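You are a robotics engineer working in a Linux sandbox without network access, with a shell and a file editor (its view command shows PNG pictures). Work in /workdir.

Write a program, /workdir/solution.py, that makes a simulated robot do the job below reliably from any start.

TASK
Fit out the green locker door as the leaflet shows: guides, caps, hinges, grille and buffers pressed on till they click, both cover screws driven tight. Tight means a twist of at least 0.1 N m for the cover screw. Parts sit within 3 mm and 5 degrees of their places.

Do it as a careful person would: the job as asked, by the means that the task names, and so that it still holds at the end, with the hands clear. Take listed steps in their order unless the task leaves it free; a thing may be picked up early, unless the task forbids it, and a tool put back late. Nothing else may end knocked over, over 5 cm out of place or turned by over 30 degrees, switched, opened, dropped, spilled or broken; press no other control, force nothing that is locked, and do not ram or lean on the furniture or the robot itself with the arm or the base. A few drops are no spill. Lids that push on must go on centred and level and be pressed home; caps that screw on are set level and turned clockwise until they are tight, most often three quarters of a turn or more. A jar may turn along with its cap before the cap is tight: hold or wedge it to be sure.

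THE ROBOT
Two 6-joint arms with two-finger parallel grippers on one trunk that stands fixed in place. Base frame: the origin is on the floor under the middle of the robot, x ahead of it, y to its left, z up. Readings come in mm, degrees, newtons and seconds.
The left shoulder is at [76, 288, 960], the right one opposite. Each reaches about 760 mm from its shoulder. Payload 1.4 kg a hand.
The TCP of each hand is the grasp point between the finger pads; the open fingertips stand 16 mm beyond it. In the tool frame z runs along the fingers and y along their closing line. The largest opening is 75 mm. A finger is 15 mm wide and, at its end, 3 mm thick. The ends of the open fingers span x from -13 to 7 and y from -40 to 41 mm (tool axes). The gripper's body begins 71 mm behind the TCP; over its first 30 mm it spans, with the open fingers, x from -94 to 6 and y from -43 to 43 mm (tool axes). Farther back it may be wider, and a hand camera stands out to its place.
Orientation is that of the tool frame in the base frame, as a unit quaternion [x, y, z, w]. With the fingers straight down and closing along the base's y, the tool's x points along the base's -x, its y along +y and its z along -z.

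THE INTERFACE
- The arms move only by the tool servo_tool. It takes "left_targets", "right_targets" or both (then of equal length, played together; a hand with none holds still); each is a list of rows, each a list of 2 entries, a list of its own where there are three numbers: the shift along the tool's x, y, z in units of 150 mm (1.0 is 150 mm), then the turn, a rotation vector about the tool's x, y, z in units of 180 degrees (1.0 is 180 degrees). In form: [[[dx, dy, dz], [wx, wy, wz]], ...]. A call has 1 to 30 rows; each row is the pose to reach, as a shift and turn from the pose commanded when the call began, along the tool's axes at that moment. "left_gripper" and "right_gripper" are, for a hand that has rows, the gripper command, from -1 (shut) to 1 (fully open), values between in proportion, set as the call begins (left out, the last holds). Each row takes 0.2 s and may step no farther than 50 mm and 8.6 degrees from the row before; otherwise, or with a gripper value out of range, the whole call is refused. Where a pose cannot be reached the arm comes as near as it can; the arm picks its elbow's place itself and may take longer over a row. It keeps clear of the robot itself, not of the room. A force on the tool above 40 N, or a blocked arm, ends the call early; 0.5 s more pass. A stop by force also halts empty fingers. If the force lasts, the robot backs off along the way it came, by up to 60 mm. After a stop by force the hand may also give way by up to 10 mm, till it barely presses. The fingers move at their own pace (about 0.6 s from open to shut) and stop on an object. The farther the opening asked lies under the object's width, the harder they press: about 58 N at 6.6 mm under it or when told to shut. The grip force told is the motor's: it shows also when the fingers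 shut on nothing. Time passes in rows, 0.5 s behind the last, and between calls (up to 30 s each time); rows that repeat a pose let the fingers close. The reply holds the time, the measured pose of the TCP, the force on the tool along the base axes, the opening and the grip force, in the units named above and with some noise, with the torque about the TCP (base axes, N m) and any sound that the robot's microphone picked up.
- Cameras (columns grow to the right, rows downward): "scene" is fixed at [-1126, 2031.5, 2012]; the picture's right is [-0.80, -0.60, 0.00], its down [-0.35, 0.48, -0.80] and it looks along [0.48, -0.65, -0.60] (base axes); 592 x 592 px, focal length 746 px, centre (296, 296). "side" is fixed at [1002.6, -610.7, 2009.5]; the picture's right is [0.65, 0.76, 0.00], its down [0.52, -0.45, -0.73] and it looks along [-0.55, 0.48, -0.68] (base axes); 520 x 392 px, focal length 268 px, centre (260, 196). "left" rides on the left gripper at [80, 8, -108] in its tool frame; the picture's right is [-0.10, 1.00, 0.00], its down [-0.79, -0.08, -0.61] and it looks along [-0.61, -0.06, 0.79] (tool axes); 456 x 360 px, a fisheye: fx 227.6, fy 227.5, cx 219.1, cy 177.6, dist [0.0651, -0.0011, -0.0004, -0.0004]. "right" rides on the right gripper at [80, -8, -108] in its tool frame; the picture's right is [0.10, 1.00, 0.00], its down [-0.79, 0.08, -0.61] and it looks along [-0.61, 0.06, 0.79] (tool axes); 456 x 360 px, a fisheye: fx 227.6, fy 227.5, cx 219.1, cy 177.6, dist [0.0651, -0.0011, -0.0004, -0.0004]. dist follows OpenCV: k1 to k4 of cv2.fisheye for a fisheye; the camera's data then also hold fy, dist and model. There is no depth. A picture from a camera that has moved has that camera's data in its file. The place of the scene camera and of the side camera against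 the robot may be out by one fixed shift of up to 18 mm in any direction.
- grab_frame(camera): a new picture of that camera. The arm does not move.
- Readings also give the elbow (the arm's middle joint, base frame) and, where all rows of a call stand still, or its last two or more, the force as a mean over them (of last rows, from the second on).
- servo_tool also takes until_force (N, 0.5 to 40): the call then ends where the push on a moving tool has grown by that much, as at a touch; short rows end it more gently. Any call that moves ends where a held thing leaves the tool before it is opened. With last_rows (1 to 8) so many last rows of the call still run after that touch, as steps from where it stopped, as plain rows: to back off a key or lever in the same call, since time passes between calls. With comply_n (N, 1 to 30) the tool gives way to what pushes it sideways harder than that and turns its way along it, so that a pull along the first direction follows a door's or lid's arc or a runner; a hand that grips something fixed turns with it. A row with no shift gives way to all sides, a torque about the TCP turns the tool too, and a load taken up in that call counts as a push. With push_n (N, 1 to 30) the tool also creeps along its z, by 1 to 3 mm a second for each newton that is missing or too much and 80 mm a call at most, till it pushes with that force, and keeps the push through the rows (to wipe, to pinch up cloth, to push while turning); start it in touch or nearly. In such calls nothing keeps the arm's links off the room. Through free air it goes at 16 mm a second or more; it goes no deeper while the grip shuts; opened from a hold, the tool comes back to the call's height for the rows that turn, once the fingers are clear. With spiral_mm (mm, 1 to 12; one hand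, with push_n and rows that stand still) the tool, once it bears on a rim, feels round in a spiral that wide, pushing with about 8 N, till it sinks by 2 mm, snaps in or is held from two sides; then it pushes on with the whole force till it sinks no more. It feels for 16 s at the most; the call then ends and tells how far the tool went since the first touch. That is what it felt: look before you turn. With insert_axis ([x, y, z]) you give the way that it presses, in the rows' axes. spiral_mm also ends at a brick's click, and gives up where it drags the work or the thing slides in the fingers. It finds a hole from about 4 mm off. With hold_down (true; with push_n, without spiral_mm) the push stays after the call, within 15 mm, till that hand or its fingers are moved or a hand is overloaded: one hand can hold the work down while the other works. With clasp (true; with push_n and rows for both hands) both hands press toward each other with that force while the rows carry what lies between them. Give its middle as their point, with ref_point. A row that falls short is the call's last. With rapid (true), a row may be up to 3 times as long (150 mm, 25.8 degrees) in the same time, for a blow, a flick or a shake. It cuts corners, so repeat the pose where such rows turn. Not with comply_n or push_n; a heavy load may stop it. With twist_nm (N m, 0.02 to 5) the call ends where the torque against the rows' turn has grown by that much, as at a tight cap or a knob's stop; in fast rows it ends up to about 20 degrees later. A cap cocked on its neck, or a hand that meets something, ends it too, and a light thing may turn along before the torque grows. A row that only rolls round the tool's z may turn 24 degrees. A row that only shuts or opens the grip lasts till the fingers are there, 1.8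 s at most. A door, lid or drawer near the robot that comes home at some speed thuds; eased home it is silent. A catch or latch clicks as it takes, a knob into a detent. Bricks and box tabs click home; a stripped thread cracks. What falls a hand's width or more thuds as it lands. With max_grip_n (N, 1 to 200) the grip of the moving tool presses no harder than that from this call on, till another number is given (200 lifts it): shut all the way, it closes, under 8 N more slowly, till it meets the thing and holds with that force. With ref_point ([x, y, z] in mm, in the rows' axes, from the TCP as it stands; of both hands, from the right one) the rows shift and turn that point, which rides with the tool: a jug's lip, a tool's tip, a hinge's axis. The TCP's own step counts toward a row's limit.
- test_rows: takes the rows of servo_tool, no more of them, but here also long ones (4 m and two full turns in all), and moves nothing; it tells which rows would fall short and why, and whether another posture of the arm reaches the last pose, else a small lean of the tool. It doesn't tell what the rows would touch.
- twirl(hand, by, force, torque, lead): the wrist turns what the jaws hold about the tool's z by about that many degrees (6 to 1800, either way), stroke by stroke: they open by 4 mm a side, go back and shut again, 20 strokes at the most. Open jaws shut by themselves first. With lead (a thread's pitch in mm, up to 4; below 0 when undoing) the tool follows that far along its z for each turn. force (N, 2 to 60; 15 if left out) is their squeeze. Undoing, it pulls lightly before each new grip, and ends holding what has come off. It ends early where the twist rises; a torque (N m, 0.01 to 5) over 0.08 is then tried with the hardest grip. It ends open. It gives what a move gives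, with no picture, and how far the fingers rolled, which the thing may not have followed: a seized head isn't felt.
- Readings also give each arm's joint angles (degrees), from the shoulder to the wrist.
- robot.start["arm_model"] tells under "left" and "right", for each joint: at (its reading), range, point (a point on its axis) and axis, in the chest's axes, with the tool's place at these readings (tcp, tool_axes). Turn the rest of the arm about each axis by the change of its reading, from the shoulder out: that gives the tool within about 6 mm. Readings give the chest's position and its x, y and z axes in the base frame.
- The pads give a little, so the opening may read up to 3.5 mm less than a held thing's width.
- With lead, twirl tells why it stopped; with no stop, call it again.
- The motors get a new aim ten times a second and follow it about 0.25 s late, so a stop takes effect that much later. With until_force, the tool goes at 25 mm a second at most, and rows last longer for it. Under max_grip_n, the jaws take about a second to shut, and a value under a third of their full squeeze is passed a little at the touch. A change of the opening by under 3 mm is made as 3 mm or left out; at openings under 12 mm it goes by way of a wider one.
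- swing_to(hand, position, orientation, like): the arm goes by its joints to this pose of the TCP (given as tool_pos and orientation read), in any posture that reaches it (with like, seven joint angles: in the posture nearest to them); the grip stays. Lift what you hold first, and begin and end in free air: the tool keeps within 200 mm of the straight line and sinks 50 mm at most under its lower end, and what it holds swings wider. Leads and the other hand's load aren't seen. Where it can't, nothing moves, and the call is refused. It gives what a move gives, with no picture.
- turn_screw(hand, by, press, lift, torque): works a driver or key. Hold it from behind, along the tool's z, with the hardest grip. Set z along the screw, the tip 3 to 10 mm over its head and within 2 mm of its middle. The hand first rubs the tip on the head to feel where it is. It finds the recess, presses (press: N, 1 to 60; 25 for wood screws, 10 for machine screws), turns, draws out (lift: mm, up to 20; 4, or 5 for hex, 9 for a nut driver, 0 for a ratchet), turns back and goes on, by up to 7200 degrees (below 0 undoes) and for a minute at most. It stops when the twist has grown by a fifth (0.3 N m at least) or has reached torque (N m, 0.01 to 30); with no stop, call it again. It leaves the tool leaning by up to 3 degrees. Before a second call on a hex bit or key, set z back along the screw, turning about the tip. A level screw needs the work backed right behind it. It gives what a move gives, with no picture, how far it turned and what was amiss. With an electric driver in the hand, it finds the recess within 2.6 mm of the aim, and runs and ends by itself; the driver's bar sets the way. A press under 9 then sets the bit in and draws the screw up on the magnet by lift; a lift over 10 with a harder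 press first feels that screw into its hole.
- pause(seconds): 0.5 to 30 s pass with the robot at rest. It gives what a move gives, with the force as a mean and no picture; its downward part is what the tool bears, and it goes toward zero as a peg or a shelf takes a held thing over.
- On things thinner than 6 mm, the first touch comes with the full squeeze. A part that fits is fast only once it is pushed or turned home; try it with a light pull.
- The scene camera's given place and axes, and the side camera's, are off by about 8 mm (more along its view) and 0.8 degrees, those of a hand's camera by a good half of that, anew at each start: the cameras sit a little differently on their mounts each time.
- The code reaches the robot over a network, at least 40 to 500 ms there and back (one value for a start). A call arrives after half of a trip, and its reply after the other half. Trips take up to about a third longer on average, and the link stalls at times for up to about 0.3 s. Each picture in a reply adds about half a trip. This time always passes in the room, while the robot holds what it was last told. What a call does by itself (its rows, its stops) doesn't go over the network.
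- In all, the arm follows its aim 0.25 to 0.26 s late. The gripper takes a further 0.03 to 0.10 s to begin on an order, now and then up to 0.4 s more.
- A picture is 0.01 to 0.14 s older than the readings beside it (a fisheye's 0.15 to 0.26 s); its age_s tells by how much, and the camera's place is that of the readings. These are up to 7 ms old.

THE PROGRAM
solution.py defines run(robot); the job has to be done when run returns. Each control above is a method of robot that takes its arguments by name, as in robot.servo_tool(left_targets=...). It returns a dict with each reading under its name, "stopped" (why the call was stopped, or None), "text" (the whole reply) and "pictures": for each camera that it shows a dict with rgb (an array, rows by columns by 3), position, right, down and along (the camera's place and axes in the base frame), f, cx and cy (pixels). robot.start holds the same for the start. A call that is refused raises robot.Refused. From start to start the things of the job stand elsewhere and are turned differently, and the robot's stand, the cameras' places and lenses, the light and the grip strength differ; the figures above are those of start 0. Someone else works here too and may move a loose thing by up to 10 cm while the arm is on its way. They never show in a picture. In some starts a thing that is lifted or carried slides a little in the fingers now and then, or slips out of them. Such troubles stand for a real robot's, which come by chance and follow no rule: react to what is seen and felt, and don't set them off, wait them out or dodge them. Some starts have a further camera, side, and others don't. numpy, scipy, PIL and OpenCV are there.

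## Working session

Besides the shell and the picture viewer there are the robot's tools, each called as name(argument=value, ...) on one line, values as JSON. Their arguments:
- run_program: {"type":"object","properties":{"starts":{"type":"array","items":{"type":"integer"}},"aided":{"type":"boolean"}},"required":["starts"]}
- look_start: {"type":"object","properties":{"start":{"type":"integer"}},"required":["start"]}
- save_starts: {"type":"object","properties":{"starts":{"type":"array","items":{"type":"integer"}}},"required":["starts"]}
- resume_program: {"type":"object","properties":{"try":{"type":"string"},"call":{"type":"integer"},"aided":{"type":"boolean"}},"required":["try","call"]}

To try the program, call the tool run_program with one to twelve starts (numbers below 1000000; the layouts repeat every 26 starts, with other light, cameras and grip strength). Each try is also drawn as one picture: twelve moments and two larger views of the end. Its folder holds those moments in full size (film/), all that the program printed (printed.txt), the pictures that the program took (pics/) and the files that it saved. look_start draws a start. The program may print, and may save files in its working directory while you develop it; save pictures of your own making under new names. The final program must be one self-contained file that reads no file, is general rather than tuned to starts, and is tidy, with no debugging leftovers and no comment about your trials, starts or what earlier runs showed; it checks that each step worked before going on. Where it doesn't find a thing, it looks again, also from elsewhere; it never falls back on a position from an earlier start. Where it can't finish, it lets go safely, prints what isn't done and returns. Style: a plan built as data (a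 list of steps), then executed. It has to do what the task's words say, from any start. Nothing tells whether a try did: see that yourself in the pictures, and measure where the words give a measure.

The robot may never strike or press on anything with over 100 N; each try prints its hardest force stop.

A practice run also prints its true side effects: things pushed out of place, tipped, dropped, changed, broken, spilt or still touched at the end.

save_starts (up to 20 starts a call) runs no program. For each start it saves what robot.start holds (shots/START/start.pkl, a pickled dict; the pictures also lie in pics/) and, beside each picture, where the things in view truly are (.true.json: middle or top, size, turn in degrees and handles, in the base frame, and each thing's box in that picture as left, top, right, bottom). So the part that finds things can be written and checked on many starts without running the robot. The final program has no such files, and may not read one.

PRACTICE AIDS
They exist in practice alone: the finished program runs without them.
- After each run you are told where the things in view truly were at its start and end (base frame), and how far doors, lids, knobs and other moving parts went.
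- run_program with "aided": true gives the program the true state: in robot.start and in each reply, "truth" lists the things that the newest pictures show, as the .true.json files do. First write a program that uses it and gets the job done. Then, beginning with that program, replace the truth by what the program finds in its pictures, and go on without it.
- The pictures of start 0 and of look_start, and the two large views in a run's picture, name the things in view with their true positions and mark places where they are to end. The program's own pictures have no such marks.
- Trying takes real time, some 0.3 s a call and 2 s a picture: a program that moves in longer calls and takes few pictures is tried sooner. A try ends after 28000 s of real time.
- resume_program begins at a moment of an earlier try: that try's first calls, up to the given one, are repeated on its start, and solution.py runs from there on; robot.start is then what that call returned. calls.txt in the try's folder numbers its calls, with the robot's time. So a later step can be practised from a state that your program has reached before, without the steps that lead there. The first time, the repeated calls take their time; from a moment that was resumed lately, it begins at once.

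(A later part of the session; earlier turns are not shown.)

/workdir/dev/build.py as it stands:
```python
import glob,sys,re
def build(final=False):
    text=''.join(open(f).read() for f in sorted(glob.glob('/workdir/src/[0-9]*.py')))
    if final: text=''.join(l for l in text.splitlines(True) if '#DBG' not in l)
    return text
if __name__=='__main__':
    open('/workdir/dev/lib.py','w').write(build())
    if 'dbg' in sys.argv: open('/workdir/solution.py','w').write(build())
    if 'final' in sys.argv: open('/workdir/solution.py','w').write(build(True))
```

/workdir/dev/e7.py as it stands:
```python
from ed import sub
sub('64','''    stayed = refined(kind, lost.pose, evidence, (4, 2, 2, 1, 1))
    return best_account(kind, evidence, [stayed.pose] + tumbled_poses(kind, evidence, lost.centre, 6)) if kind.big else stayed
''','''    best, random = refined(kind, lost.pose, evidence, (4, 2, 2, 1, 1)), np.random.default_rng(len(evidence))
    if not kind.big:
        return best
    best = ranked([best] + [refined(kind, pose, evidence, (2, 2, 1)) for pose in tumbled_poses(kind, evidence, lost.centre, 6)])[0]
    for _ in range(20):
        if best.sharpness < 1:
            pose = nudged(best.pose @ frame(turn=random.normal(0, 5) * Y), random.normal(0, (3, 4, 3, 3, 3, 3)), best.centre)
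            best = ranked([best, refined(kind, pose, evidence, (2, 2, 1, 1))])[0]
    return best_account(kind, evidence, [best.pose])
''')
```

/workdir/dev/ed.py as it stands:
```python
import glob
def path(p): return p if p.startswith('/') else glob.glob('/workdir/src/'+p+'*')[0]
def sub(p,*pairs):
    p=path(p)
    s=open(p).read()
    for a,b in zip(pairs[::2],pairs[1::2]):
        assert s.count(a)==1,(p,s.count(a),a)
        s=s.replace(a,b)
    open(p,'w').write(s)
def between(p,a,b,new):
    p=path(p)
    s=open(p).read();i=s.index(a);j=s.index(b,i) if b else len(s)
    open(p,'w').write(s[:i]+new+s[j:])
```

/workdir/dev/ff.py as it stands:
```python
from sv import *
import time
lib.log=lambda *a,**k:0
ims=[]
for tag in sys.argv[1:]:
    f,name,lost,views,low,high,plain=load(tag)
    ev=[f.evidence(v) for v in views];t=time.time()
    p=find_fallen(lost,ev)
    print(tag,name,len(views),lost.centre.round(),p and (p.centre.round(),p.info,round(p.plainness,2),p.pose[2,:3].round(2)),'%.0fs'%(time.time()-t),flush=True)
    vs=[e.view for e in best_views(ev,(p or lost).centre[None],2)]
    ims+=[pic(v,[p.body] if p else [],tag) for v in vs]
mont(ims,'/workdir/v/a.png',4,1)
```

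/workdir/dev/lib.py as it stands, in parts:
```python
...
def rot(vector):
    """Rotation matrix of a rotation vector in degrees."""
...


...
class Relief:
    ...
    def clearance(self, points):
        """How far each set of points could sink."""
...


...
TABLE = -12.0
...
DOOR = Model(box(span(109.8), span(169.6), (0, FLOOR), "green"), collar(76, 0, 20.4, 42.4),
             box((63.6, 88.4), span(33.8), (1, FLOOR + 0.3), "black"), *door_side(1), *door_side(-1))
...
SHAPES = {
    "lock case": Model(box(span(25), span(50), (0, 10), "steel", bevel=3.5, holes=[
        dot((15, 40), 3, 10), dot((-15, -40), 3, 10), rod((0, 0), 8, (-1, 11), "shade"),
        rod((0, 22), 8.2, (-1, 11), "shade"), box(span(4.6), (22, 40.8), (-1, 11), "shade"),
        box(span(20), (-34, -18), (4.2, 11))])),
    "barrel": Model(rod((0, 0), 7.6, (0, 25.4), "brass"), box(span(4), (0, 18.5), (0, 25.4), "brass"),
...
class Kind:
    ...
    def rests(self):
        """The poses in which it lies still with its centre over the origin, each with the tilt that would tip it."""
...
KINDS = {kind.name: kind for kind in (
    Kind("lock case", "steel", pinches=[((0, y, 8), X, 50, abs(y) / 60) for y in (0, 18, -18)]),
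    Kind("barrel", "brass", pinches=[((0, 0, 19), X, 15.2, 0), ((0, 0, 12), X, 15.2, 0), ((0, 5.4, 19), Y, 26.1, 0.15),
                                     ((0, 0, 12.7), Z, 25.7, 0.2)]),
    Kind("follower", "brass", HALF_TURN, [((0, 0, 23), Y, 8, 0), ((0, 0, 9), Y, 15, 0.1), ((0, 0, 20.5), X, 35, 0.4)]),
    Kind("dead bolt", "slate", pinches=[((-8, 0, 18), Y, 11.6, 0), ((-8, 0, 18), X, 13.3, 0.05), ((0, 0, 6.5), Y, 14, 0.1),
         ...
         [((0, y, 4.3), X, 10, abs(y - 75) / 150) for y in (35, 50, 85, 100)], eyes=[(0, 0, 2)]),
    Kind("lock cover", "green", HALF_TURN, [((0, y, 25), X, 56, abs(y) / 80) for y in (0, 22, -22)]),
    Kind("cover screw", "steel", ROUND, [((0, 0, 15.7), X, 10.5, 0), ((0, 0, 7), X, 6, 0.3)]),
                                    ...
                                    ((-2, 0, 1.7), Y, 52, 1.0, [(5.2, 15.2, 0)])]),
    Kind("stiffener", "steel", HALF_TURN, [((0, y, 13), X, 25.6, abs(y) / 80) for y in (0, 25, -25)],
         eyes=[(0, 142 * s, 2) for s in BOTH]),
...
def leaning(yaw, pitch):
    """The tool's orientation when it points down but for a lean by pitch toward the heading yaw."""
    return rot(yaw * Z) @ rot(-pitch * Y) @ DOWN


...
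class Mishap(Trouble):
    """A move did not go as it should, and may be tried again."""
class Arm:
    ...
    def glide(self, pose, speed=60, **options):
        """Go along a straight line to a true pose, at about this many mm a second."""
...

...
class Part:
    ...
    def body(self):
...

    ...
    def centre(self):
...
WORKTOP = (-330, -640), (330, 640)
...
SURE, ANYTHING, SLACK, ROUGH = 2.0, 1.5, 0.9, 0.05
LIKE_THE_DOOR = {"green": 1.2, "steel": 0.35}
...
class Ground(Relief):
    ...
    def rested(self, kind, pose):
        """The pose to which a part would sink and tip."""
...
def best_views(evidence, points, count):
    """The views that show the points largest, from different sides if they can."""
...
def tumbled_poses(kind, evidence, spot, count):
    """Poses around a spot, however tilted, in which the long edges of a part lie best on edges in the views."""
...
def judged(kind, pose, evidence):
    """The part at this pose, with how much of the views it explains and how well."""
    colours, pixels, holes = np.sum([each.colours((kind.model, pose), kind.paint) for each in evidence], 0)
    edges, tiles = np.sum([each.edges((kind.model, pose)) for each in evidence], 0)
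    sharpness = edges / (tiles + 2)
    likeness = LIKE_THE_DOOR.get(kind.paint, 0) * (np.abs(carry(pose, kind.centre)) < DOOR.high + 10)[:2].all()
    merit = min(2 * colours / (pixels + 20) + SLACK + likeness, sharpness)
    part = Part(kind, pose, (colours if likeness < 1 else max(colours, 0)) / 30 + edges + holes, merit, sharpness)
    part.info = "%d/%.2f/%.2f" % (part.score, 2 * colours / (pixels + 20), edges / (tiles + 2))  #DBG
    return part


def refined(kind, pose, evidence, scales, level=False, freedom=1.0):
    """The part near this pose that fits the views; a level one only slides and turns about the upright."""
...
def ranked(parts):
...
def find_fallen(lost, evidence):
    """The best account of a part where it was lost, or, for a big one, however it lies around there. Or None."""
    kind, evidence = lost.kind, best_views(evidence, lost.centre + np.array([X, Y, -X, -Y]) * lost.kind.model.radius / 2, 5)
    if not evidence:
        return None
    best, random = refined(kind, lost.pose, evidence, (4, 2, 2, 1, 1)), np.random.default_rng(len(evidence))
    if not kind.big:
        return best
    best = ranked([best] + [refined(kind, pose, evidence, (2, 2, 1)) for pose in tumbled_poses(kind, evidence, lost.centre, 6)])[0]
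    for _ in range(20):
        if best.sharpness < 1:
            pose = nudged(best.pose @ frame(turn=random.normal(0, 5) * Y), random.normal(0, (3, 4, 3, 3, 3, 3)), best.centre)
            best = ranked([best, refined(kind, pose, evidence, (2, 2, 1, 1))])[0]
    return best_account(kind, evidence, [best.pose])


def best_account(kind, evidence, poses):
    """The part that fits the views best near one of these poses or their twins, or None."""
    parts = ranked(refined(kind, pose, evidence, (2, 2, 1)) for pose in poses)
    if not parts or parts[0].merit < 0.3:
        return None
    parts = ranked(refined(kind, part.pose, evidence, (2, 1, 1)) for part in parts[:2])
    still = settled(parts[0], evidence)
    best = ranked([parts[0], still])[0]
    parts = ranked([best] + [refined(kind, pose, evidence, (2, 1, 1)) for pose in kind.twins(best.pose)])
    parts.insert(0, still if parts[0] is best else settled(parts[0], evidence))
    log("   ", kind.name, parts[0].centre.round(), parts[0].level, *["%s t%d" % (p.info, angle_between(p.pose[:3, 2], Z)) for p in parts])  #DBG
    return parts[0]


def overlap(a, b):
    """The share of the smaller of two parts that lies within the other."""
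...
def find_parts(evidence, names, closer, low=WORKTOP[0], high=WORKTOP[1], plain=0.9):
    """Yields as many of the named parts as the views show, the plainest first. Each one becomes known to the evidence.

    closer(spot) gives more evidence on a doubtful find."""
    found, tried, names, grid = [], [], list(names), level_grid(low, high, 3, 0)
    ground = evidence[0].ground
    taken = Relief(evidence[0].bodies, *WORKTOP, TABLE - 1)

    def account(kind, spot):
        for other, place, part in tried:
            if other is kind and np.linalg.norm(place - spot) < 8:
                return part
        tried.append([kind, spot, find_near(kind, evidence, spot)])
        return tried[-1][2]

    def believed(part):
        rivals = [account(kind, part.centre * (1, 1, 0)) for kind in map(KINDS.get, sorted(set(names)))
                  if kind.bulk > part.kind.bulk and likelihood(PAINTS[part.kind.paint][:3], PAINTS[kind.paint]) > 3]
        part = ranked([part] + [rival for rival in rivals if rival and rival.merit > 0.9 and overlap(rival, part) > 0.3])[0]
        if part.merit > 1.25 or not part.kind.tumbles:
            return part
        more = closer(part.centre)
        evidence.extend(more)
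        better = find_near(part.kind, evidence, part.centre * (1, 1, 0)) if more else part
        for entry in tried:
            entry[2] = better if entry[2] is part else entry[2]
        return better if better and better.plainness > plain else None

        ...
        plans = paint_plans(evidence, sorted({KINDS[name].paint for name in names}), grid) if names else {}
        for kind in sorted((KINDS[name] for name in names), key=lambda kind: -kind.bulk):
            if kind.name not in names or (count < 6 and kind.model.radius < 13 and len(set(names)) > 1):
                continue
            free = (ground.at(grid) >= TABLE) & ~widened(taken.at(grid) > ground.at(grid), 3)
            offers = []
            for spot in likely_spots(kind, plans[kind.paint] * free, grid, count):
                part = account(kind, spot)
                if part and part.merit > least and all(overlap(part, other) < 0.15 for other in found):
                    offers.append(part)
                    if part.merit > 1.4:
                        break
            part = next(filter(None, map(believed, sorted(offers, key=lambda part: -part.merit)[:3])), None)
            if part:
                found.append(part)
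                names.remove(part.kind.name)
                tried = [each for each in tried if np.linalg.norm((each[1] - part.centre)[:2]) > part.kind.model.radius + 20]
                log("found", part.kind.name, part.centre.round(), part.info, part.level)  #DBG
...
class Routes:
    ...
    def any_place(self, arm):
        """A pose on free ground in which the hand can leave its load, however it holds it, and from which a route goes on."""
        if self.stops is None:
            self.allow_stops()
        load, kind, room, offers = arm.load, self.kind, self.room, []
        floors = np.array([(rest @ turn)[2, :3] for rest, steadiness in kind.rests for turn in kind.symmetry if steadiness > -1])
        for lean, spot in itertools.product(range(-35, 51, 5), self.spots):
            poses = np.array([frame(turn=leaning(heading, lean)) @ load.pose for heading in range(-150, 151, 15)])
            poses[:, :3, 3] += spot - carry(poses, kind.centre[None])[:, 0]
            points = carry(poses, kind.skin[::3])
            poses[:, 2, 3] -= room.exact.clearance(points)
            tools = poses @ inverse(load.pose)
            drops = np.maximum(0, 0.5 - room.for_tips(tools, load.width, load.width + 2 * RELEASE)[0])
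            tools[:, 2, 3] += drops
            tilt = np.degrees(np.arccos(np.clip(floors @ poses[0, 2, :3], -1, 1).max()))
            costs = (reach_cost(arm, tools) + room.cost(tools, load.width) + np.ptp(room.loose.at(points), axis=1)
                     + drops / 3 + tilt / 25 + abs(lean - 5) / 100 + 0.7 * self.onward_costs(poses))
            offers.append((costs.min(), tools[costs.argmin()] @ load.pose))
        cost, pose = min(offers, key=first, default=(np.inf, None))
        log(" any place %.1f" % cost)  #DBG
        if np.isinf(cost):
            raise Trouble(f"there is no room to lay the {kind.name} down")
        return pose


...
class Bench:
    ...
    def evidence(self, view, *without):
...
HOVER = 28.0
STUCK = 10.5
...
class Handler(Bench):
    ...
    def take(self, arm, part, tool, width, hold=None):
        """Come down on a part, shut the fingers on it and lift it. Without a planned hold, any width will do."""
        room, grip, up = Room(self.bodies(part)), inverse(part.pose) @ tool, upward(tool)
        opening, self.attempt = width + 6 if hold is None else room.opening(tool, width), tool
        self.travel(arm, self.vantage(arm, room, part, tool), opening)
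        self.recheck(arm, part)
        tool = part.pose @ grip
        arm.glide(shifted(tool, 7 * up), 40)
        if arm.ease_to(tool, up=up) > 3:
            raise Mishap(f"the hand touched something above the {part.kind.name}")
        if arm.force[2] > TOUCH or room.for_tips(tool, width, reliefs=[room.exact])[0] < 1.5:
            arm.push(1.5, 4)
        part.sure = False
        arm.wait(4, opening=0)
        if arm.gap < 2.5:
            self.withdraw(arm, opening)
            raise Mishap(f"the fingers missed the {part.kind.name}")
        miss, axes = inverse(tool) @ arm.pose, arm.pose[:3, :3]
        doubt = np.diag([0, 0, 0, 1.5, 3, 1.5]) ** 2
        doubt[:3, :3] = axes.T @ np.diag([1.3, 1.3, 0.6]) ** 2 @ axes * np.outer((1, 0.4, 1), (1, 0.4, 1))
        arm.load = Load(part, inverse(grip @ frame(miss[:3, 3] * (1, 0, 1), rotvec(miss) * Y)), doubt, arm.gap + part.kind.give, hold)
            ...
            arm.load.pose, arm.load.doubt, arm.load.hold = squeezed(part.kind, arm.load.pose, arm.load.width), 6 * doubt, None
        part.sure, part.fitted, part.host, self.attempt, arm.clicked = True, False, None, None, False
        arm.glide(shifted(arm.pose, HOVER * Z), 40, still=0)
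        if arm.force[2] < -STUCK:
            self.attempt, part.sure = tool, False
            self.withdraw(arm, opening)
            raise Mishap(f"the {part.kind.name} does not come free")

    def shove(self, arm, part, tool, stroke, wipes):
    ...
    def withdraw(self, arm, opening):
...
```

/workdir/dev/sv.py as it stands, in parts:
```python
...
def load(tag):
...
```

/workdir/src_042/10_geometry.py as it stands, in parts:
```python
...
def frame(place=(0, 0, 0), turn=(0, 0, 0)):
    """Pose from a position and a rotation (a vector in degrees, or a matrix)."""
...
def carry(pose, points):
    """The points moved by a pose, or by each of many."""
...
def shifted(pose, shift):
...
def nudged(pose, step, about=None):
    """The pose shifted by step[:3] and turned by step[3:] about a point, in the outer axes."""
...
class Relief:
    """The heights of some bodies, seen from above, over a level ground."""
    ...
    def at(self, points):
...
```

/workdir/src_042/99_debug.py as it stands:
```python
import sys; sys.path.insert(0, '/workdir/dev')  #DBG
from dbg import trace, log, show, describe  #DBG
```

View /workdir/v/a.png

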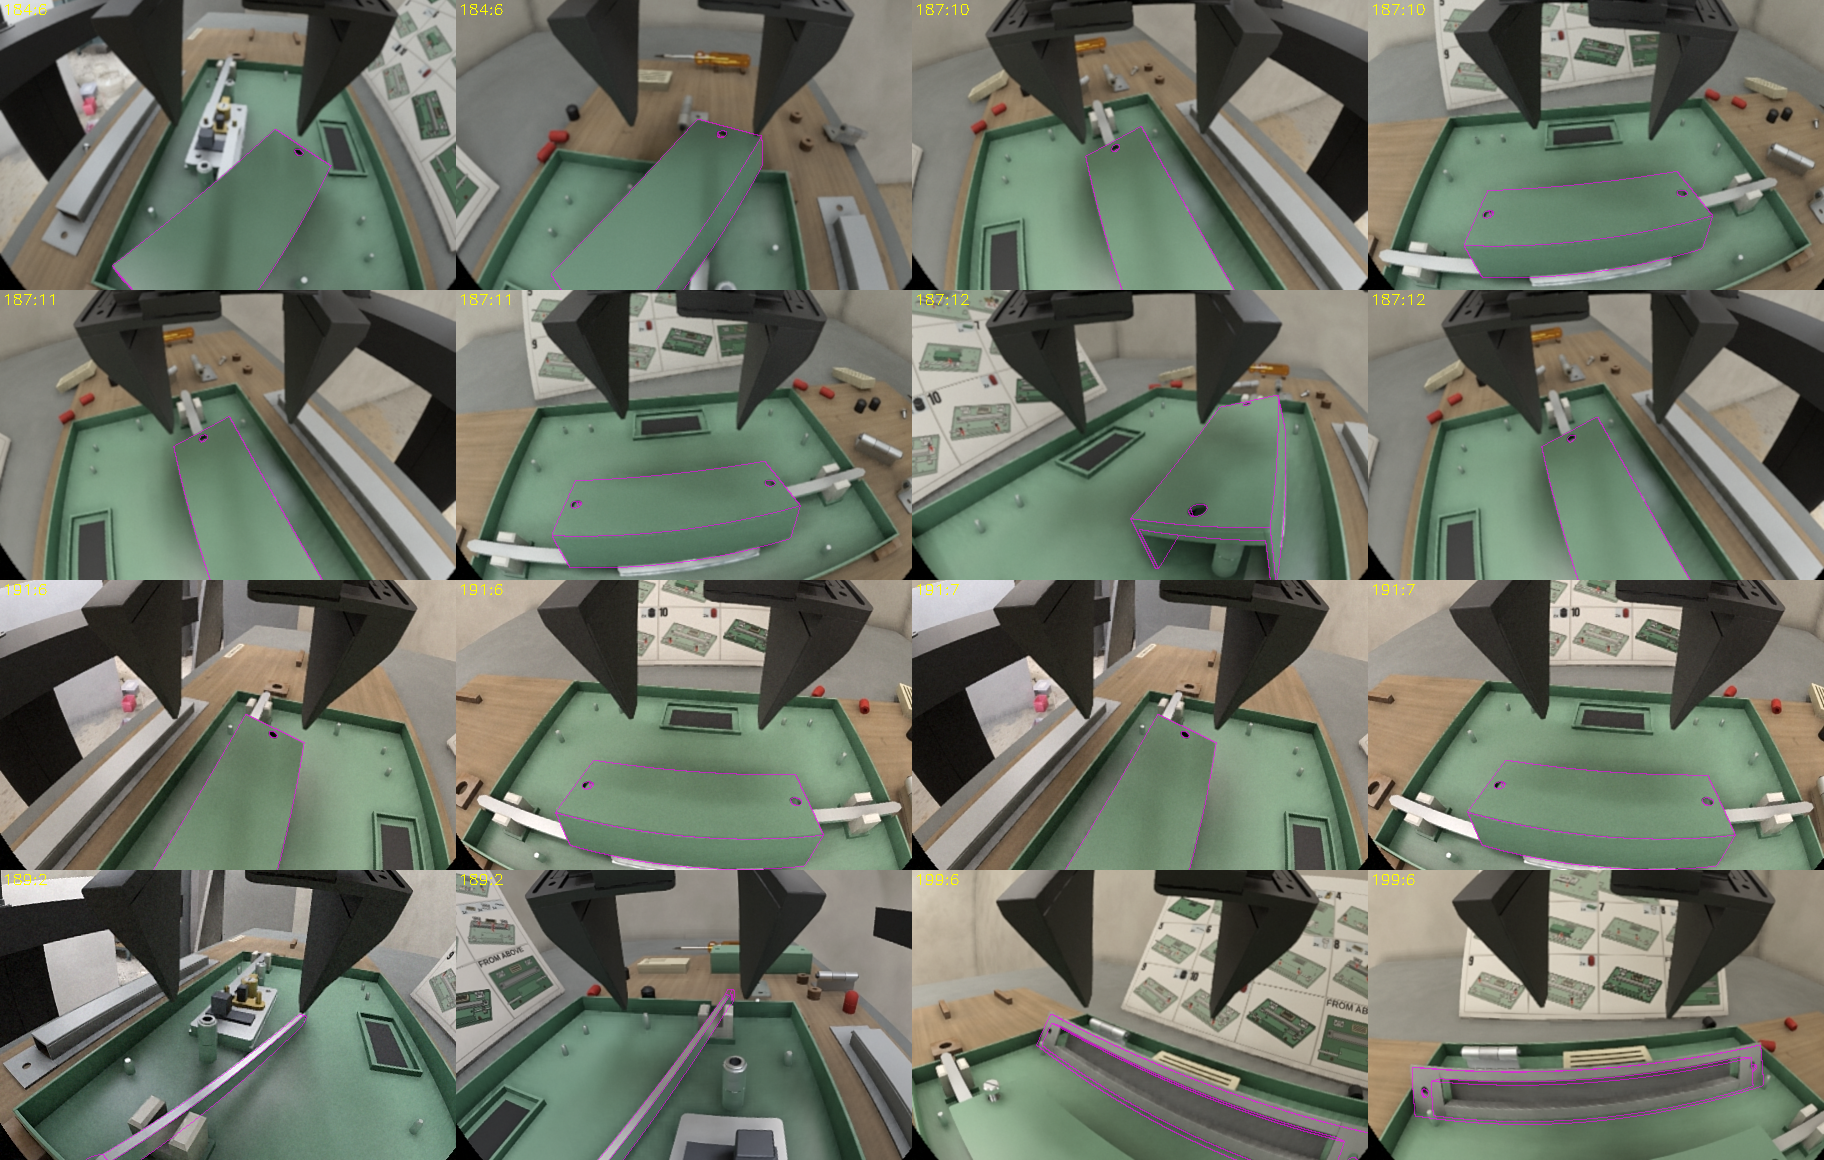

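```bash
cd /workdir/dev; cat > e8.py <<'EOF'
from ed import sub
sub('64','''    best, random = refined(kind, lost.pose, evidence, (4, 2, 2, 1, 1)), np.random.default_rng(len(evidence))
    if not kind.big:
        return best
    best = ranked([best] + [refined(kind, pose, evidence, (2, 2, 1)) for pose in tumbled_poses(kind, evidence, lost.centre, 6)])[0]
    for _ in range(20):
        if best.sharpness < 1:
            pose = nudged(best.pose @ frame(turn=random.normal(0, 5) * Y), random.normal(0, (3, 4, 3, 3, 3, 3)), best.centre)
            best = ranked([best, refined(kind, pose, evidence, (2, 2, 1, 1))])[0]
    return best_account(kind, evidence, [best.pose])
''','''    parts, random = [refined(kind, lost.pose, evidence, (4, 2, 2, 1, 1))], np.random.default_rng(len(evidence))
    if not kind.big:
        return parts[0]
    parts = ranked(parts + [refined(kind, pose, evidence, (2, 2, 2, 1, 1)) for pose in tumbled_poses(kind, evidence, lost.centre, 6)])
    for k in (0, 1, 0, 2) * 6:
        if parts[0].sharpness < 1:
            near = parts[min(k, len(parts) - 1)]
            pose = nudged(near.pose @ frame(turn=random.normal(0, 8) * Y), random.normal(0, (3, 4, 3, 2, 2, 2)), near.centre)
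            parts = ranked([part for part in parts if part is not near] + ranked([near, refined(kind, pose, evidence, (2, 2, 1, 1))])[:1])
    return best_account(kind, evidence, [part.pose for part in parts[:2]])
''')
sub('64','''    sharpness = edges / (tiles + 2)
    likeness = LIKE_THE_DOOR.get(kind.paint, 0) * (np.abs(carry(pose, kind.centre)) < DOOR.high + 10)[:2].all()
    merit = min(2 * colours / (pixels + 20) + SLACK + likeness, sharpness)
    part = Part(kind, pose, (colours if likeness < 1 else max(colours, 0)) / 30 + edges + holes, merit, sharpness)
    part.info = "%d/%.2f/%.2f" % (part.score, 2 * colours / (pixels + 20), edges / (tiles + 2))  #DBG
''','''    sharpness, on_door = edges / (tiles + 2), (np.abs(carry(pose, kind.centre)) < DOOR.high + 10)[:2].all()
    tint = 2 * colours / (pixels + 20) + SLACK + on_door * LIKE_THE_DOOR.get(kind.paint, 0)
    if on_door and kind.paint == "green":
        colours, sharpness = max(colours, 0), 1.4 * sharpness
    part = Part(kind, pose, colours / 30 + edges + holes, min(tint, sharpness), sharpness)
    part.info = "%d/%.2f/%.2f" % (part.score, tint - SLACK, sharpness)  #DBG
''')
sub('64','''                if part and part.merit > least and all(overlap(part, other) < 0.15 for other in found):
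''','''                if part and part.merit > least and in_the_open(part):
''','''    def believed(part):
''','''    def in_the_open(part):
        return leaflet.at(part.centre) < part.centre[2] + 5 and all(overlap(part, other) < 0.15 for other in found)

    def believed(part):
''','''    taken = Relief(evidence[0].bodies, *WORKTOP, TABLE - 1)
''','''    taken = Relief(evidence[0].bodies, *WORKTOP, TABLE - 1)
    leaflet = Relief([body for body in evidence[0].bodies if body[0] is SHAPES["leaflet"]], *WORKTOP, TABLE - 1)
''')
sub('25','''[((0, y, 25), X, 56, abs(y) / 80) for y in (0, 22, -22)]),''','''[((0, y, 25), X, 56, abs(y) / 80) for y in (0, 22, -22)] + [((22, 0, 16.5), Z, 33, 0.5)]),''',
'''[((0, y, 13), X, 25.6, abs(y) / 80) for y in (0, 25, -25)],''','''[((0, y, 13), X, 25.6, abs(y) / 80) for y in (0, 25, -25)] + [((11, 0, 7.85), Z, 15.7, 0.5)],''')
sub('74','''        part.sure, part.fitted, part.host, self.attempt, arm.clicked = True, False, None, None, False
        arm.glide(shifted(arm.pose, HOVER * Z), 40, still=0)
        if arm.force[2] < -STUCK:
            self.attempt, part.sure = tool, False
            self.withdraw(arm, opening)
            raise Mishap(f"the {part.kind.name} does not come free")
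''','''        part.fitted, part.host, arm.clicked = False, None, False
        with contextlib.suppress(Mishap):
            arm.glide(shifted(arm.pose, HOVER * Z), 40, still=0)
            part.sure = arm.force[2] > -STUCK
        if not part.sure:
            self.shaken = True
            self.withdraw(arm, opening)
            raise Mishap(f"the {part.kind.name} did not come up with the hand")
        self.attempt = None
''')
EOF
PYTHONPATH=. python e8.py && python build.py && python ff.py 184:6 187:10 191:6 199:6 199:7 191:10 191:11 191:12; grep -n "class Relief" -A45 ../src/10_geometry.py
```

```text
184:6 lock cover 3 [ -30. -111.   46.] (array([ -17., -110.,   44.]), '292/0.77/1.24', np.float64(1.24), array([-0.2, -0.1,  1. ])) 12s
187:10 lock cover 3 [-45.   6.  48.] (array([-42.,   5.,  37.]), '429/1.56/0.96', np.float64(0.96), array([ 0.3, -0. ,  0.9])) 18s
191:6 lock cover 3 [-47.   2.  36.] (array([-72.,   3.,  21.]), '376/1.71/0.39', np.float64(0.39), array([-0.8, -0. ,  0.7])) 17s
199:6 stiffener 3 [25. 13. 32.] (array([44., 18., 14.]), '972/1.72/0.61', np.float64(0.61), array([ 0.9, -0. ,  0.4])) 18s
199:7 stiffener 8 [25. 13. 32.] (array([43., 13., 15.]), '1490/1.68/0.56', np.float64(0.56), array([-0.9, -0. ,  0.3])) 28s
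191:10 cover screw 3 [  -5. -299.    5.] (array([  -6., -298.,    4.]), '55/0.35/1.19', np.float64(1.19), array([0.1, 0.9, 0.3])) 0s
191:11 grille 3 [ 138. -158.   25.] (array([ 185., -163.,   -5.]), '630/1.26/1.57', np.float64(1.57), array([0., 0., 1.])) 5s
191:12 stiffener 3 [36.  9. 36.] (array([38., 10., 17.]), '878/1.99/0.80', np.float64(0.8), array([-0.5, -0. ,  0.9])) 13s
225:class Relief:
226-    """The heights of some bodies, seen from above, over a level ground."""
227-
228-    def __init__(self, bodies, low, high, ground, cell=1.0):
229-        self.low, self.cell = np.array(low, float), cell
230-        self.heights = np.full(np.ceil((high - self.low) / cell).astype(int) + 1, ground, np.float32)
231-        for body in bodies:
232-            self.add(*body)
233-
234-    def add(self, model, pose):
235-        for solid in model.solids:
236-            self.add_solid(solid, pose)
237-
238-    def add_solid(self, solid, pose):
239-        spots = (carry(pose, solid.corners)[:, :2] - self.low) / self.cell
240-        (i0, j0), (i1, j1) = np.clip([spots.min(0), spots.max(0) + 2], 0, self.heights.shape).astype(int)
241-        xs, ys = self.low[0] + np.arange(i0, i1)[:, None] * self.cell, self.low[1] + np.arange(j0, j1) * self.cell
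242-        top, bottom = np.full((2, i1 - i0, j1 - j0), [[[np.inf]], [[-np.inf]]])
243-        for normal, reach in zip(solid.normals @ pose[:3, :3].T, solid.reach):
244-            level = (reach + normal @ pose[:3, 3] - normal[0] * xs - normal[1] * ys) / (normal[2] or 1e-9)
245-            top, bottom = (np.minimum(top, level), bottom) if normal[2] >= 0 else (top, np.maximum(bottom, level))
246-        area = self.heights[i0:i1, j0:j1]
247-        np.maximum(area, np.where(top > bottom, top, -np.inf), out=area)
248-
249-    def grown(self, margin):
250-        """The same with everything wider by a margin."""
251-        other, size = copy.copy(self), 2 * round(margin / self.cell) + 1
252-        other.heights = cv2.dilate(self.heights, cv2.getStructuringElement(cv2.MORPH_ELLIPSE, (size, size)))
253-        return other
254-
255-    def at(self, points):
256-        spots = [np.clip((points[..., k] - self.low[k]) / self.cell + 0.5, 0, self.heights.shape[k] - 1).astype(np.int32) for k in (0, 1)]
257-        return self.heights[spots[0], spots[1]]
258-
259-    def clearance(self, points):
260-        """How far each set of points could sink."""
261-        return (points[..., 2] - self.at(points)).min(-1)
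```

```bash
cd /workdir; grep -h -B3 -A6 "left the tool" runs/04[678]*/trace.txt | grep -v "look\|eased" | cut -c1-190 | sed 's/  */ /g' | head -60; grep -c keep runs/048*/trace.txt; grep keep runs/048_start19[19]/trace.txt | tr '\n' ' '
```

```text
1032.9 l 6 {} [-136.2 304.7 43.5] F [ 1.2 -0.3 -4.1] Mz -0.02 gap 8.8 54.9 
 deliver 0 [-70. 0. 16.8]
 way 3 0
1035.7 l 12 {} [-86.2 248.4 85. ] F [-0.3 0.4 -0.9] Mz 0.01 gap 0.0 42.5 stopped in row 4 (left hand): the held thing left the tool; the commanded pose is now the measured one 
 MISHAP stopped in row 4 (left hand): the held thing left the tool; the commanded pose is now the measured one
1037.2 l 3 {} [-86.2 248.4 85. ] F [-0.4 -0.8 0.3] Mz -0.02 gap 0.0 42.5 
 way 1 0
1041.2 l 12 {'gripper': 1.0} [-52. 262.8 44.5] F [-12. 2. -0.3] Mz 0.07 gap 74.9 0.1 
 way 3 0
1048.0 l 24 {'gripper': 1.0} [-83.5 215.1 86.5] F [10.6 -2.3 -1.1] Mz 0.06 gap 74.9 0.1 
--
2238.6 r 6 {} [ -43.2 -207.3 54.2] F [-0.3 -0.2 -4.6] Mz 0.01 gap 57.1 51.2 
 deliver 0 [ 75.7 108. 2.8]
 way 5 0
2240.8 r 24 {} [ -7.7 -198.5 104.1] F [ 0.6 -0.4 -0.2] Mz -0.01 gap 0.0 39.1 stopped in row 5 (right hand): the held thing left the tool; the commanded pose is now the measured one 
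 MISHAP stopped in row 5 (right hand): the held thing left the tool; the commanded pose is now the measured one
2242.0 r 3 {} [ -7.7 -198.5 104.1] F [ 1.5 -0.6 1.1] Mz -0.02 gap 0.0 39.7 
 way 1 0
2247.5 r 24 {'gripper': 1.0} [ -32.9 -213. 61.6] F [-6. 0.5 1.3] Mz 0.04 gap 74.6 0.1 
2250.3 r 11 {'gripper': 1.0} [ -16.3 -241. 42.8] F [1.4 0.2 1.4] Mz 0.1 gap 74.6 0.1 
 way 3 0
--
 991.8 r 6 {} [ -96.2 -334.1 53.4] F [ 1.7 -0.7 -6. ] Mz 0.01 gap 55.4 58.4 
 deliver 0 [-55. 0. 3.4]
 way 5 0
 995.6 r 23 {} [ -20. -127. 132.4] F [-1.1 -0.7 -0.4] Mz 0.02 gap 0.0 42.4 stopped in row 13 (right hand): the held thing left the tool; the commanded pose is now the measured one 
 MISHAP stopped in row 13 (right hand): the held thing left the tool; the commanded pose is now the measured one
 996.9 r 3 {} [ -20. -127. 132.4] F [-1.7 -1.1 -0.9] Mz -0.02 gap 0.0 41.7 
 way 1 0
 999.8 r 11 {'gripper': 1.0} [-28.5 -83.5 56.4] F [-9.1 -4.9 0.5] Mz -0.07 gap 75.1 0.1 
1001.6 r 6 {'gripper': 1.0} [-31. -83.1 42.1] F [-3.9 -2.1 3.5] Mz -0.06 gap 75.1 0.0 
 way 3 0
--
1240.7 r 1 {} [-103.7 -266.2 27.4] F [-0.3 -0.9 2.1] Mz 0.01 gap 72.1 0.1 
1242.3 r 4 {'gripper': -1.0} [-103.4 -266.3 27.1] F [ 6.1 -0.9 2.9] Mz 0.01 gap 55.6 52.2 
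1244.8 r 6 {} [-104.9 -266. 55.4] F [-0.2 0.5 0. ] Mz 0.01 gap 0.0 39.8 stopped in row 6 (right hand): the held thing left the tool; the commanded pose is now the measured one 
 MISHAP stopped in row 6 (right hand): the held thing left the tool; the commanded pose is now the measured one
1245.9 r 3 {} [-104.9 -266. 55.4] F [ 0.6 -0.1 0.7] Mz 0.05 gap 0.0 39.9 
1247.6 r 5 {} [-104.4 -266.2 93.7] F [ 0.4 -1. -4.2] Mz -0.01 gap 0.0 40.1 
 way 3 0
1253.1 r 24 {'gripper': 1.0} [-156.3 -259.5 117.1] F [ 7.1 -1.2 -0.4] Mz 0.03 gap 75.0 0.1 
1257.0 r 17 {'gripper': 1.0} [-138.9 -301.4 92.3] F [0.1 0.3 3.9] Mz 0.05 gap 75.0 0.0 
--
 any place 0.7
 way 13 0
2049.9 r 24 {} [-88.4 21.1 176.1] F [ 9. 4.2 -0.6] Mz -0.04 gap 25.7 52.1 
2055.6 r 24 {} [-158.5 -44.6 41.7] F [0.5 0.5 2.2] Mz -0.08 gap 0.0 40.2 stopped in row 24 (right hand): the held thing left the tool; the commanded pose is now the measured one 
 MISHAP stopped in row 24 (right hand): the held thing left the tool; the commanded pose is now the measured one
2056.8 r 3 {} [-158.5 -44.5 41.7] F [0.7 0.1 0.1] Mz -0.02 gap 0.0 40.5 
2058.8 r 7 {} [-157.7 -43.4 101.2] F [-0.8 1.1 -2.7] Mz -0.02 gap 0.0 40.2 
 way 4 0
2064.4 r 24 {'gripper': 1.0} [-187.7 -71.9 105.7] F [ 6.8 3.8 -0.6] Mz 0.03 gap 75.0 0.0 
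2067.3 r 12 {'gripper': 1.0} [-159.2 -84.9 95.8] F [-3.6 -1.5 0. ] Mz 0.08 gap 75.0 0.0 
--
 deliver None [-139.7 353.4 15.5]
1886.0 l 1 {} [-98.9 -79.6 57.9] F [ 1. -1.7 -4. ] Mz 0.03 gap 56.8 49.4 
 way 5 0
1888.3 l 25 {} [-68.2 -35.8 124.3] F [ 2.4 -1.2 -0.4] Mz -0.03 gap 0.0 38.4 stopped in row 6 (left hand): the held thing left the tool; the commanded pose is now the measured one 
 MISHAP stopped in row 6 (left hand): the held thing left the tool; the commanded pose is now the measured one
1889.4 l 3 {} [-68.2 -35.8 124.3] F [ 2.4 -0.9 0.2] Mz -0.03 gap 0.0 38.3 
runs/048_start182/trace.txt:15
runs/048_start184/trace.txt:15
runs/048_start187/trace.txt:22
runs/048_start189/trace.txt:27
runs/048_start191/trace.txt:18
runs/048_start195/trace.txt:22
runs/048_start199/trace.txt:11
runs/048_start191/trace.txt:  keep 1 follower runs/048_start191/trace.txt:  keep 2 dead bolt runs/048_start191/trace.txt:  keep 3 dead bolt runs/048_start191/trace.txt:  keep 4 rod guide runs/048_start191/trace.txt:  keep 5 latch rod runs/048_start191/trace.txt:  keep 6 lock cover runs/048_start191/trace.txt:  keep 7 lock cover runs/048_start191/trace.txt:  keep 8 lock cover runs/048_start191/trace.txt:  keep 9 lock cover runs/048_start191/trace.txt:  keep 10 cover screw runs/048_start191/trace.txt:  keep 11 grille runs/048_start191/trace.txt:  keep 12 stiffener runs/048_start191/trace.txt:  keep 13 stiffener runs/048_start191/trace.txt:  keep 14 stiffener runs/048_start191/trace.txt:  keep 15 stiffener runs/048_start191/trace.txt:  keep 16 stiffener runs/048_start191/trace.txt:  keep 17 buffer runs/048_start191/trace.txt:  keep 18 buffer runs/048_start199/trace.txt:  keep 1 lock case runs/048_start199/trace.txt:  keep 2 follower runs/048_start199/trace.txt:  keep 3 latch rod runs/048_start199/trace.txt: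  keep 4 lock cover runs/048_start199/trace.txt:  keep 5 hinge runs/048_start199/trace.txt:  keep 6 stiffener runs/048_start199/trace.txt:  keep 7 stiffener runs/048_start199/trace.txt:  keep 8 stiffener runs/048_start199/trace.txt:  keep 9 stiffener runs/048_start199/trace.txt:  keep 10 stiffener runs/048_start199/trace.txt:  keep 11 push cap 
```

```bash
cd /workdir/dev; cat > ff3.py <<'EOF'
from sv import *
import time
lib.log=lambda *a,**k:0
def variant(lost,evidence,seed,mode):
    kind, evidence = lost.kind, best_views(evidence, lost.centre + np.array([X, Y, -X, -Y]) * lost.kind.model.radius / 2, 5)
    random=np.random.default_rng(seed);ground=evidence[0].ground
    key=(id(lost),)
    if key not in C: C[key]=ranked([refined(kind, lost.pose, evidence, (4, 2, 2, 1, 1))]+[refined(kind, pose, evidence, (2, 2, 1)) for pose in tumbled_poses(kind, evidence, lost.centre, 6)])
    parts=list(C[key]);n=0
    for k in range(24):
        if parts[0].sharpness<(0.85 if kind.paint=='green' else 1):
            near=parts[(0,1,0,2)[k%4] if mode in 'AC' else 0];n+=1
            pose = nudged(near.pose @ frame(turn=random.normal(0, 5) * Y), random.normal(0, (3, 4, 3, 3, 3, 3)), near.centre)
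            if mode in 'CD' and k%8<4: pose=ground.rested(kind,pose)
            parts = ranked([part for part in parts if part is not near] + ranked([near, refined(kind, pose, evidence, (2, 2, 1, 1))])[:1])
    return parts[0],n
C={};K=[]
for tag in sys.argv[2:]:
    f,name,lost,views,low,high,plain=load(tag);K.append(lost)
    ev=[f.evidence(v) for v in views]
    for mode in sys.argv[1]:
        out=[]
        for seed in range(3):
            p,n=variant(lost,ev,seed,mode);out.append('%s %s n%d'%(p.info,p.pose[2,[0,2]].round(1),n))
        print(tag,mode,' | '.join(out),flush=True)
    print([ (p.info,p.centre.round().tolist()) for p in C[(id(lost),)][:4]])
EOF
export OMP_NUM_THREADS=1; (timeout 400 python ff3.py BCD 187:10 191:6 > /tmp/a.txt &  timeout 400 python ff3.py BCD 191:7 199:6 > /tmp/b.txt; wait); cat /tmp/a.txt /tmp/b.txt
```

```text
187:10 B 429/1.56/0.96 [0.3 0.9] n15 | 429/1.56/0.96 [0.3 0.9] n7 | 372/1.77/0.27 [0.1 1. ] n24
187:10 C 428/1.56/0.96 [0.3 0.9] n1 | 428/1.56/0.95 [0.3 0.9] n1 | 428/1.56/0.95 [0.3 0.9] n3
187:10 D 428/1.56/0.96 [0.3 0.9] n1 | 428/1.56/0.95 [0.3 0.9] n1 | 428/1.56/0.95 [0.3 0.9] n2
[('301/1.59/0.32', [-43.0, 4.0, 31.0]), ('187/1.36/0.33', [-43.0, 4.0, 45.0]), ('128/1.17/0.49', [-49.0, 5.0, 19.0]), ('96/1.16/0.38', [-45.0, 26.0, 20.0])]
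191:6 B 244/1.30/0.67 [ 0.3 -0.9] n24 | 248/1.30/0.69 [ 0.3 -0.9] n24 | 244/1.30/0.67 [ 0.3 -0.9] n24
191:6 C 449/1.49/1.03 [0.3 0.9] n19 | 458/1.49/1.05 [0.3 0.9] n7 | 411/1.49/0.87 [0.3 0.9] n23
191:6 D 244/1.30/0.67 [ 0.3 -0.9] n24 | 244/1.30/0.67 [ 0.3 -0.9] n24 | 244/1.30/0.67 [ 0.3 -0.9] n24
[('244/1.30/0.67', [-48.0, 1.0, 19.0]), ('211/1.32/0.42', [-49.0, -2.0, 25.0]), ('183/1.38/0.22', [-46.0, 2.0, 35.0])]
191:7 B 310/1.26/0.59 [ 0.3 -1. ] n24 | 332/1.27/0.64 [ 0.3 -0.9] n24 | 330/1.27/0.65 [ 0.3 -0.9] n24
191:7 C 600/1.44/0.96 [0.3 0.9] n19 | 602/1.44/0.96 [0.3 0.9] n7 | 432/1.46/0.46 [0.4 0.9] n24
191:7 D 297/1.25/0.62 [ 0.3 -0.9] n24 | 297/1.25/0.62 [ 0.3 -0.9] n24 | 321/1.27/0.61 [ 0.3 -1. ] n24
[('297/1.25/0.62', [-48.0, 1.0, 19.0]), ('270/1.29/0.38', [-50.0, -1.0, 26.0]), ('205/1.33/0.18', [-46.0, 2.0, 35.0])]
199:6 B 992/1.68/0.61 [1.  0.3] n24 | 963/1.59/0.78 [0.8 0.5] n24 | 989/1.70/0.66 [0.9 0.4] n24
199:6 C 1003/1.59/0.63 [0.5 0.8] n24 | 984/1.60/0.58 [0.5 0.9] n24 | 978/1.62/0.56 [0.5 0.9] n24
199:6 D 1003/1.59/0.63 [0.5 0.8] n24 | 1065/1.64/0.83 [0.9 0.5] n24 | 981/1.62/0.56 [0.5 0.9] n24
[('926/1.61/0.73', [46.0, 20.0, 15.0]), ('702/1.57/0.51', [46.0, 20.0, 11.0]), ('649/1.21/0.76', [52.0, 7.0, 10.0]), ('537/1.23/0.75', [54.0, 7.0, 9.0])]
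```

```bash
cd /workdir/dev; cat > e9.py <<'EOF'
from ed import sub,between
between('64','''    parts, random = [refined(kind, lost.pose''','''

def best_account''','''    stayed = refined(kind, lost.pose, evidence, (4, 2, 2, 1, 1))
    if not kind.big:
        return stayed
    ground, random = evidence[0].ground, np.random.default_rng(len(evidence))
    poses = [stayed.pose] + tumbled_poses(kind, evidence, lost.centre, 6)
    parts = ranked(refined(kind, pose, evidence, (2, 2, 1)) for pose in poses + [ground.rested(kind, pose) for pose in poses])
    parts = [part for part in parts if ground.clearance(carry(part.pose, kind.filling)) > -9] or parts
    for k, rank in enumerate((0, 1, 0, 2) * 6):
        if parts[0].sharpness < 0.9:
            near = parts.pop(rank % len(parts))
            pose = nudged(near.pose @ frame(turn=random.normal(0, 5) * Y), random.normal(0, 3, 6), near.centre)
            other = refined(kind, ground.rested(kind, pose) if k % 8 < 4 else pose, evidence, (2, 2, 1, 1))
            parts = ranked(parts + ranked([near, other])[:1])
    return best_account(kind, evidence, [part.pose for part in parts[:2]])
''')
sub('66','''        load, kind, room, offers = arm.load, self.kind, self.room, []
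        floors = np.array([(rest @ turn)[2, :3] for rest, steadiness in kind.rests for turn in kind.symmetry if steadiness > -1])
        for lean, spot in itertools.product(range(-35, 51, 5), self.spots):
            poses = np.array([frame(turn=leaning(heading, lean)) @ load.pose for heading in range(-150, 151, 15)])
''','''        load, kind, room, offers = arm.load, self.kind, self.room, []
        floors = np.array([(rest @ turn)[2, :3] for rest, steadiness in kind.rests for turn in kind.symmetry
                           if steadiness > -1 and carry(rest, kind.centre)[2] < 40])
        rolls = (0, 20, -20, 36, -36) if kind.big else (0,)
        for roll, lean, spot in itertools.product(rolls, range(-35, 51, 5), self.spots):
            if roll and min(offers, key=first)[0] < 4:
                break
            poses = np.array([frame(turn=leaning(heading, lean) @ rot(roll * X)) @ load.pose for heading in range(-150, 151, 15)])
''')
EOF
PYTHONPATH=. python e9.py && python build.py && export OMP_NUM_THREADS=1 && (python ff.py 184:6 187:10 191:6 191:7 > /tmp/a.txt & python ff.py 189:6 195:13 189:2 195:4 199:6 191:12 191:13 191:14 > /tmp/b.txt; wait); cat /tmp/a.txt /tmp/b.txt; grep -n "def leaning" -A8 ../src/*.py; python -c "
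from lib import *
for n in ('lock cover','stiffener','latch rod','lock case','grille','hinge'):
    k=KINDS[n];print(n,k.big,[(r[2,:3].round(2).tolist(),round(s),round(carry(r,k.centre)[2])) for r,s in k.rests])
"
```

```text
184:6 lock cover 3 [ -30. -111.   46.] (array([ -17., -110.,   44.]), '292/0.77/1.25', np.float64(1.25), array([-0.2, -0.1,  1. ])) 12s
187:10 lock cover 3 [-45.   6.  48.] (array([-42.,   5.,  37.]), '429/1.56/0.96', np.float64(0.96), array([ 0.3, -0. ,  0.9])) 10s
191:6 lock cover 3 [-47.   2.  36.] (array([-42.,   1.,  36.]), '410/1.48/0.86', np.float64(0.86), array([0.3, 0. , 0.9])) 11s
191:7 lock cover 7 [-47.   2.  36.] (array([-42.,   1.,  37.]), '550/1.43/0.83', np.float64(0.83), array([0.3, 0. , 0.9])) 17s
189:6 lock cover 3 [ -17. -106.   45.] (array([ -29., -103.,   36.]), '327/0.53/1.59', np.float64(1.43), array([-0.3,  0. ,  0.9])) 6s
195:13 lock cover 3 [-43. -13.  43.] (array([ 34., -14.,  12.]), '302/0.95/1.56', np.float64(1.56), array([ 0.1, -0. , -1. ])) 4s
189:2 latch rod 3 [-32. -82.  19.] (array([-23., -82.,  21.]), '231/0.16/1.06', np.float64(1.06), array([1. , 0.1, 0. ])) 6s
195:4 latch rod 3 [-38. -83.  21.] (array([-44., -84.,  26.]), '290/0.66/1.13', np.float64(1.13), array([ 1. , -0. , -0.2])) 7s
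199:6 stiffener 3 [25. 13. 32.] (array([45., 34., 19.]), '893/1.59/0.46', np.float64(0.46), array([ 0.5, -0. ,  0.9])) 21s
191:12 stiffener 3 [36.  9. 36.] (array([38., 10., 17.]), '873/1.98/0.79', np.float64(0.79), array([-0.4,  0. ,  0.9])) 15s
191:13 stiffener 3 [-150.  235.   10.] (array([-155.,  232.,   21.]), '1677/1.25/1.70', np.float64(1.7), array([-0.2, -0.1, -1. ])) 11s
191:14 stiffener 3 [-160.  -52.  124.] None 12s
../src/40_kinematics.py:74:def leaning(yaw, pitch):
../src/40_kinematics.py-75-    """The tool's orientation when it points down but for a lean by pitch toward the heading yaw."""
../src/40_kinematics.py-76-    return rot(yaw * Z) @ rot(-pitch * Y) @ DOWN
lock cover True [([-0.0, 0.0, -1.0], 76, 7), ([0.0, 0.0, 1.0], 47, 26), ([1.0, 0.0, 0.0], 14, 28), ([0.0, 1.0, 0.0], 5, 76)]
stiffener True [([0.0, 0.0, 1.0], 73, 6), ([-0.0, 0.0, -1.0], 53, 10), ([0.89, 0.0, -0.46], 10, 16), ([0.0, 1.0, 0.0], -2, 154)]
latch rod True [([0.0, 0.0, 1.0], 72, 2), ([1.0, -0.01, 0.0], 18, 6), ([0.0, -1.0, 0.0], 1, 95), ([0.0, 1.0, 0.0], 1, 89)]
lock case True [([0.0, 0.0, 1.0], 79, 5), ([-0.0, 0.0, -1.0], 78, 5), ([1.0, 0.0, 0.0], 11, 25), ([-1.0, 0.0, 0.0], 11, 25), ([0.0, -1.0, 0.0], 5, 50), ([0.0, 1.0, 0.0], 5, 50)]
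grille True [([0.0, 0.0, 1.0], 66, 8), ([-0.0, 0.0, -1.0], 65, 8), ([1.0, 0.0, 0.0], 24, 18), ([0.0, 1.0, 0.0], 11, 40)]
hinge True [([-0.97, 0.0, 0.25], 48, 8), ([0.72, 0.0, -0.69], 46, 9), ([0.0, 0.0, 1.0], 23, 12), ([0.0, 0.98, 0.18], 10, 28), ([0.0, -0.98, 0.18], 10, 28), ([-0.38, 0.0, -0.92], 4, 15)]
```

```bash
cd /workdir/dev; grep -n "\.big" ../src/*.py | cut -c1-140; cat > e10.py <<'EOF'
from ed import sub,between
sub('25','self.model.radius > 30','self.model.radius > 70')
sub('64','''    parts = [part for part in parts if ground.clearance(carry(part.pose, kind.filling)) > -9] or parts
''','''    parts = [part for part in parts if np.mean(ground.clearance(carry(part.pose, kind.filling)[:, None]) < -5) < 0.15] or parts
''','''kind.rests[:1 if radius > 70 else None]''','''kind.rests[:1 if kind.big else None]''')
EOF
PYTHONPATH=. python e10.py && python build.py && export OMP_NUM_THREADS=1 && (python ff.py 187:10 191:6 191:7 > /tmp/a.txt & python ff.py 189:2 195:4 199:6 191:12 > /tmp/b.txt; wait); cat /tmp/a.txt /tmp/b.txt; cat ../src/10_geometry.py | head -30; cat ../src/99_debug.py
```

```text
../src/25_kinds.py:32:        self.faint, self.big = paint == "steel" and self.model.radius < 15, self.model.radius > 30
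../src/64_finding.py:357:    if not kind.big:
../src/66_routes.py:227:        rolls = (0, 20, -20, 36, -36) if kind.big else (0,)
../src/70_survey.py:227:                if evidence and not (found and fallen.kind.big and fallen.plainness > 1.1):
187:10 lock cover 3 [-45.   6.  48.] (array([-42.,   5.,  37.]), '429/1.56/0.96', np.float64(0.96), array([ 0.3, -0. ,  0.9])) 11s
191:6 lock cover 3 [-47.   2.  36.] (array([-57.,  -3.,  23.]), '335/1.66/0.33', np.float64(0.33), array([ 0.3, -0. ,  1. ])) 20s
191:7 lock cover 7 [-47.   2.  36.] (array([-42.,   1.,  37.]), '548/1.43/0.82', np.float64(0.82), array([0.3, 0. , 0.9])) 19s
189:2 latch rod 3 [-32. -82.  19.] (array([-26., -87.,  18.]), '398/0.35/1.73', np.float64(1.25), array([-1. , -0.1,  0. ])) 7s
195:4 latch rod 3 [-38. -83.  21.] (array([ -45., -102.,   22.]), '338/0.59/1.49', np.float64(1.49), array([1., 0., 0.])) 7s
199:6 stiffener 3 [25. 13. 32.] (array([43., 29., 23.]), '993/1.59/0.60', np.float64(0.6), array([ 0.3, -0. ,  1. ])) 22s
191:12 stiffener 3 [36.  9. 36.] (array([39., 10., 17.]), '872/1.97/0.79', np.float64(0.79), array([-0.4,  0. ,  0.9])) 10s
import contextlib
import copy
import functools
import itertools
from dataclasses import dataclass
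from typing import NamedTuple

import cv2
import numpy as np
from scipy.linalg import block_diag
from scipy.ndimage import map_coordinates
from scipy.sparse.csgraph import connected_components
from scipy.spatial import ConvexHull
from scipy.spatial.transform import Rotation

HANDS = ("left", "right")
SIDE = {"left": 1, "right": -1}
X, Y, Z = np.eye(3)


# ---------------------------------------------------------------- geometry

def first(items):
    return items[0]


def unit(v):
    v = np.asarray(v, float)
    return v / (np.linalg.norm(v, axis=-1, keepdims=True) + 1e-12)

import sys; sys.path.insert(0, '/workdir/dev')  #DBG
from dbg import trace, log, show, describe, keep  #DBG
import traceback  #DBG
```

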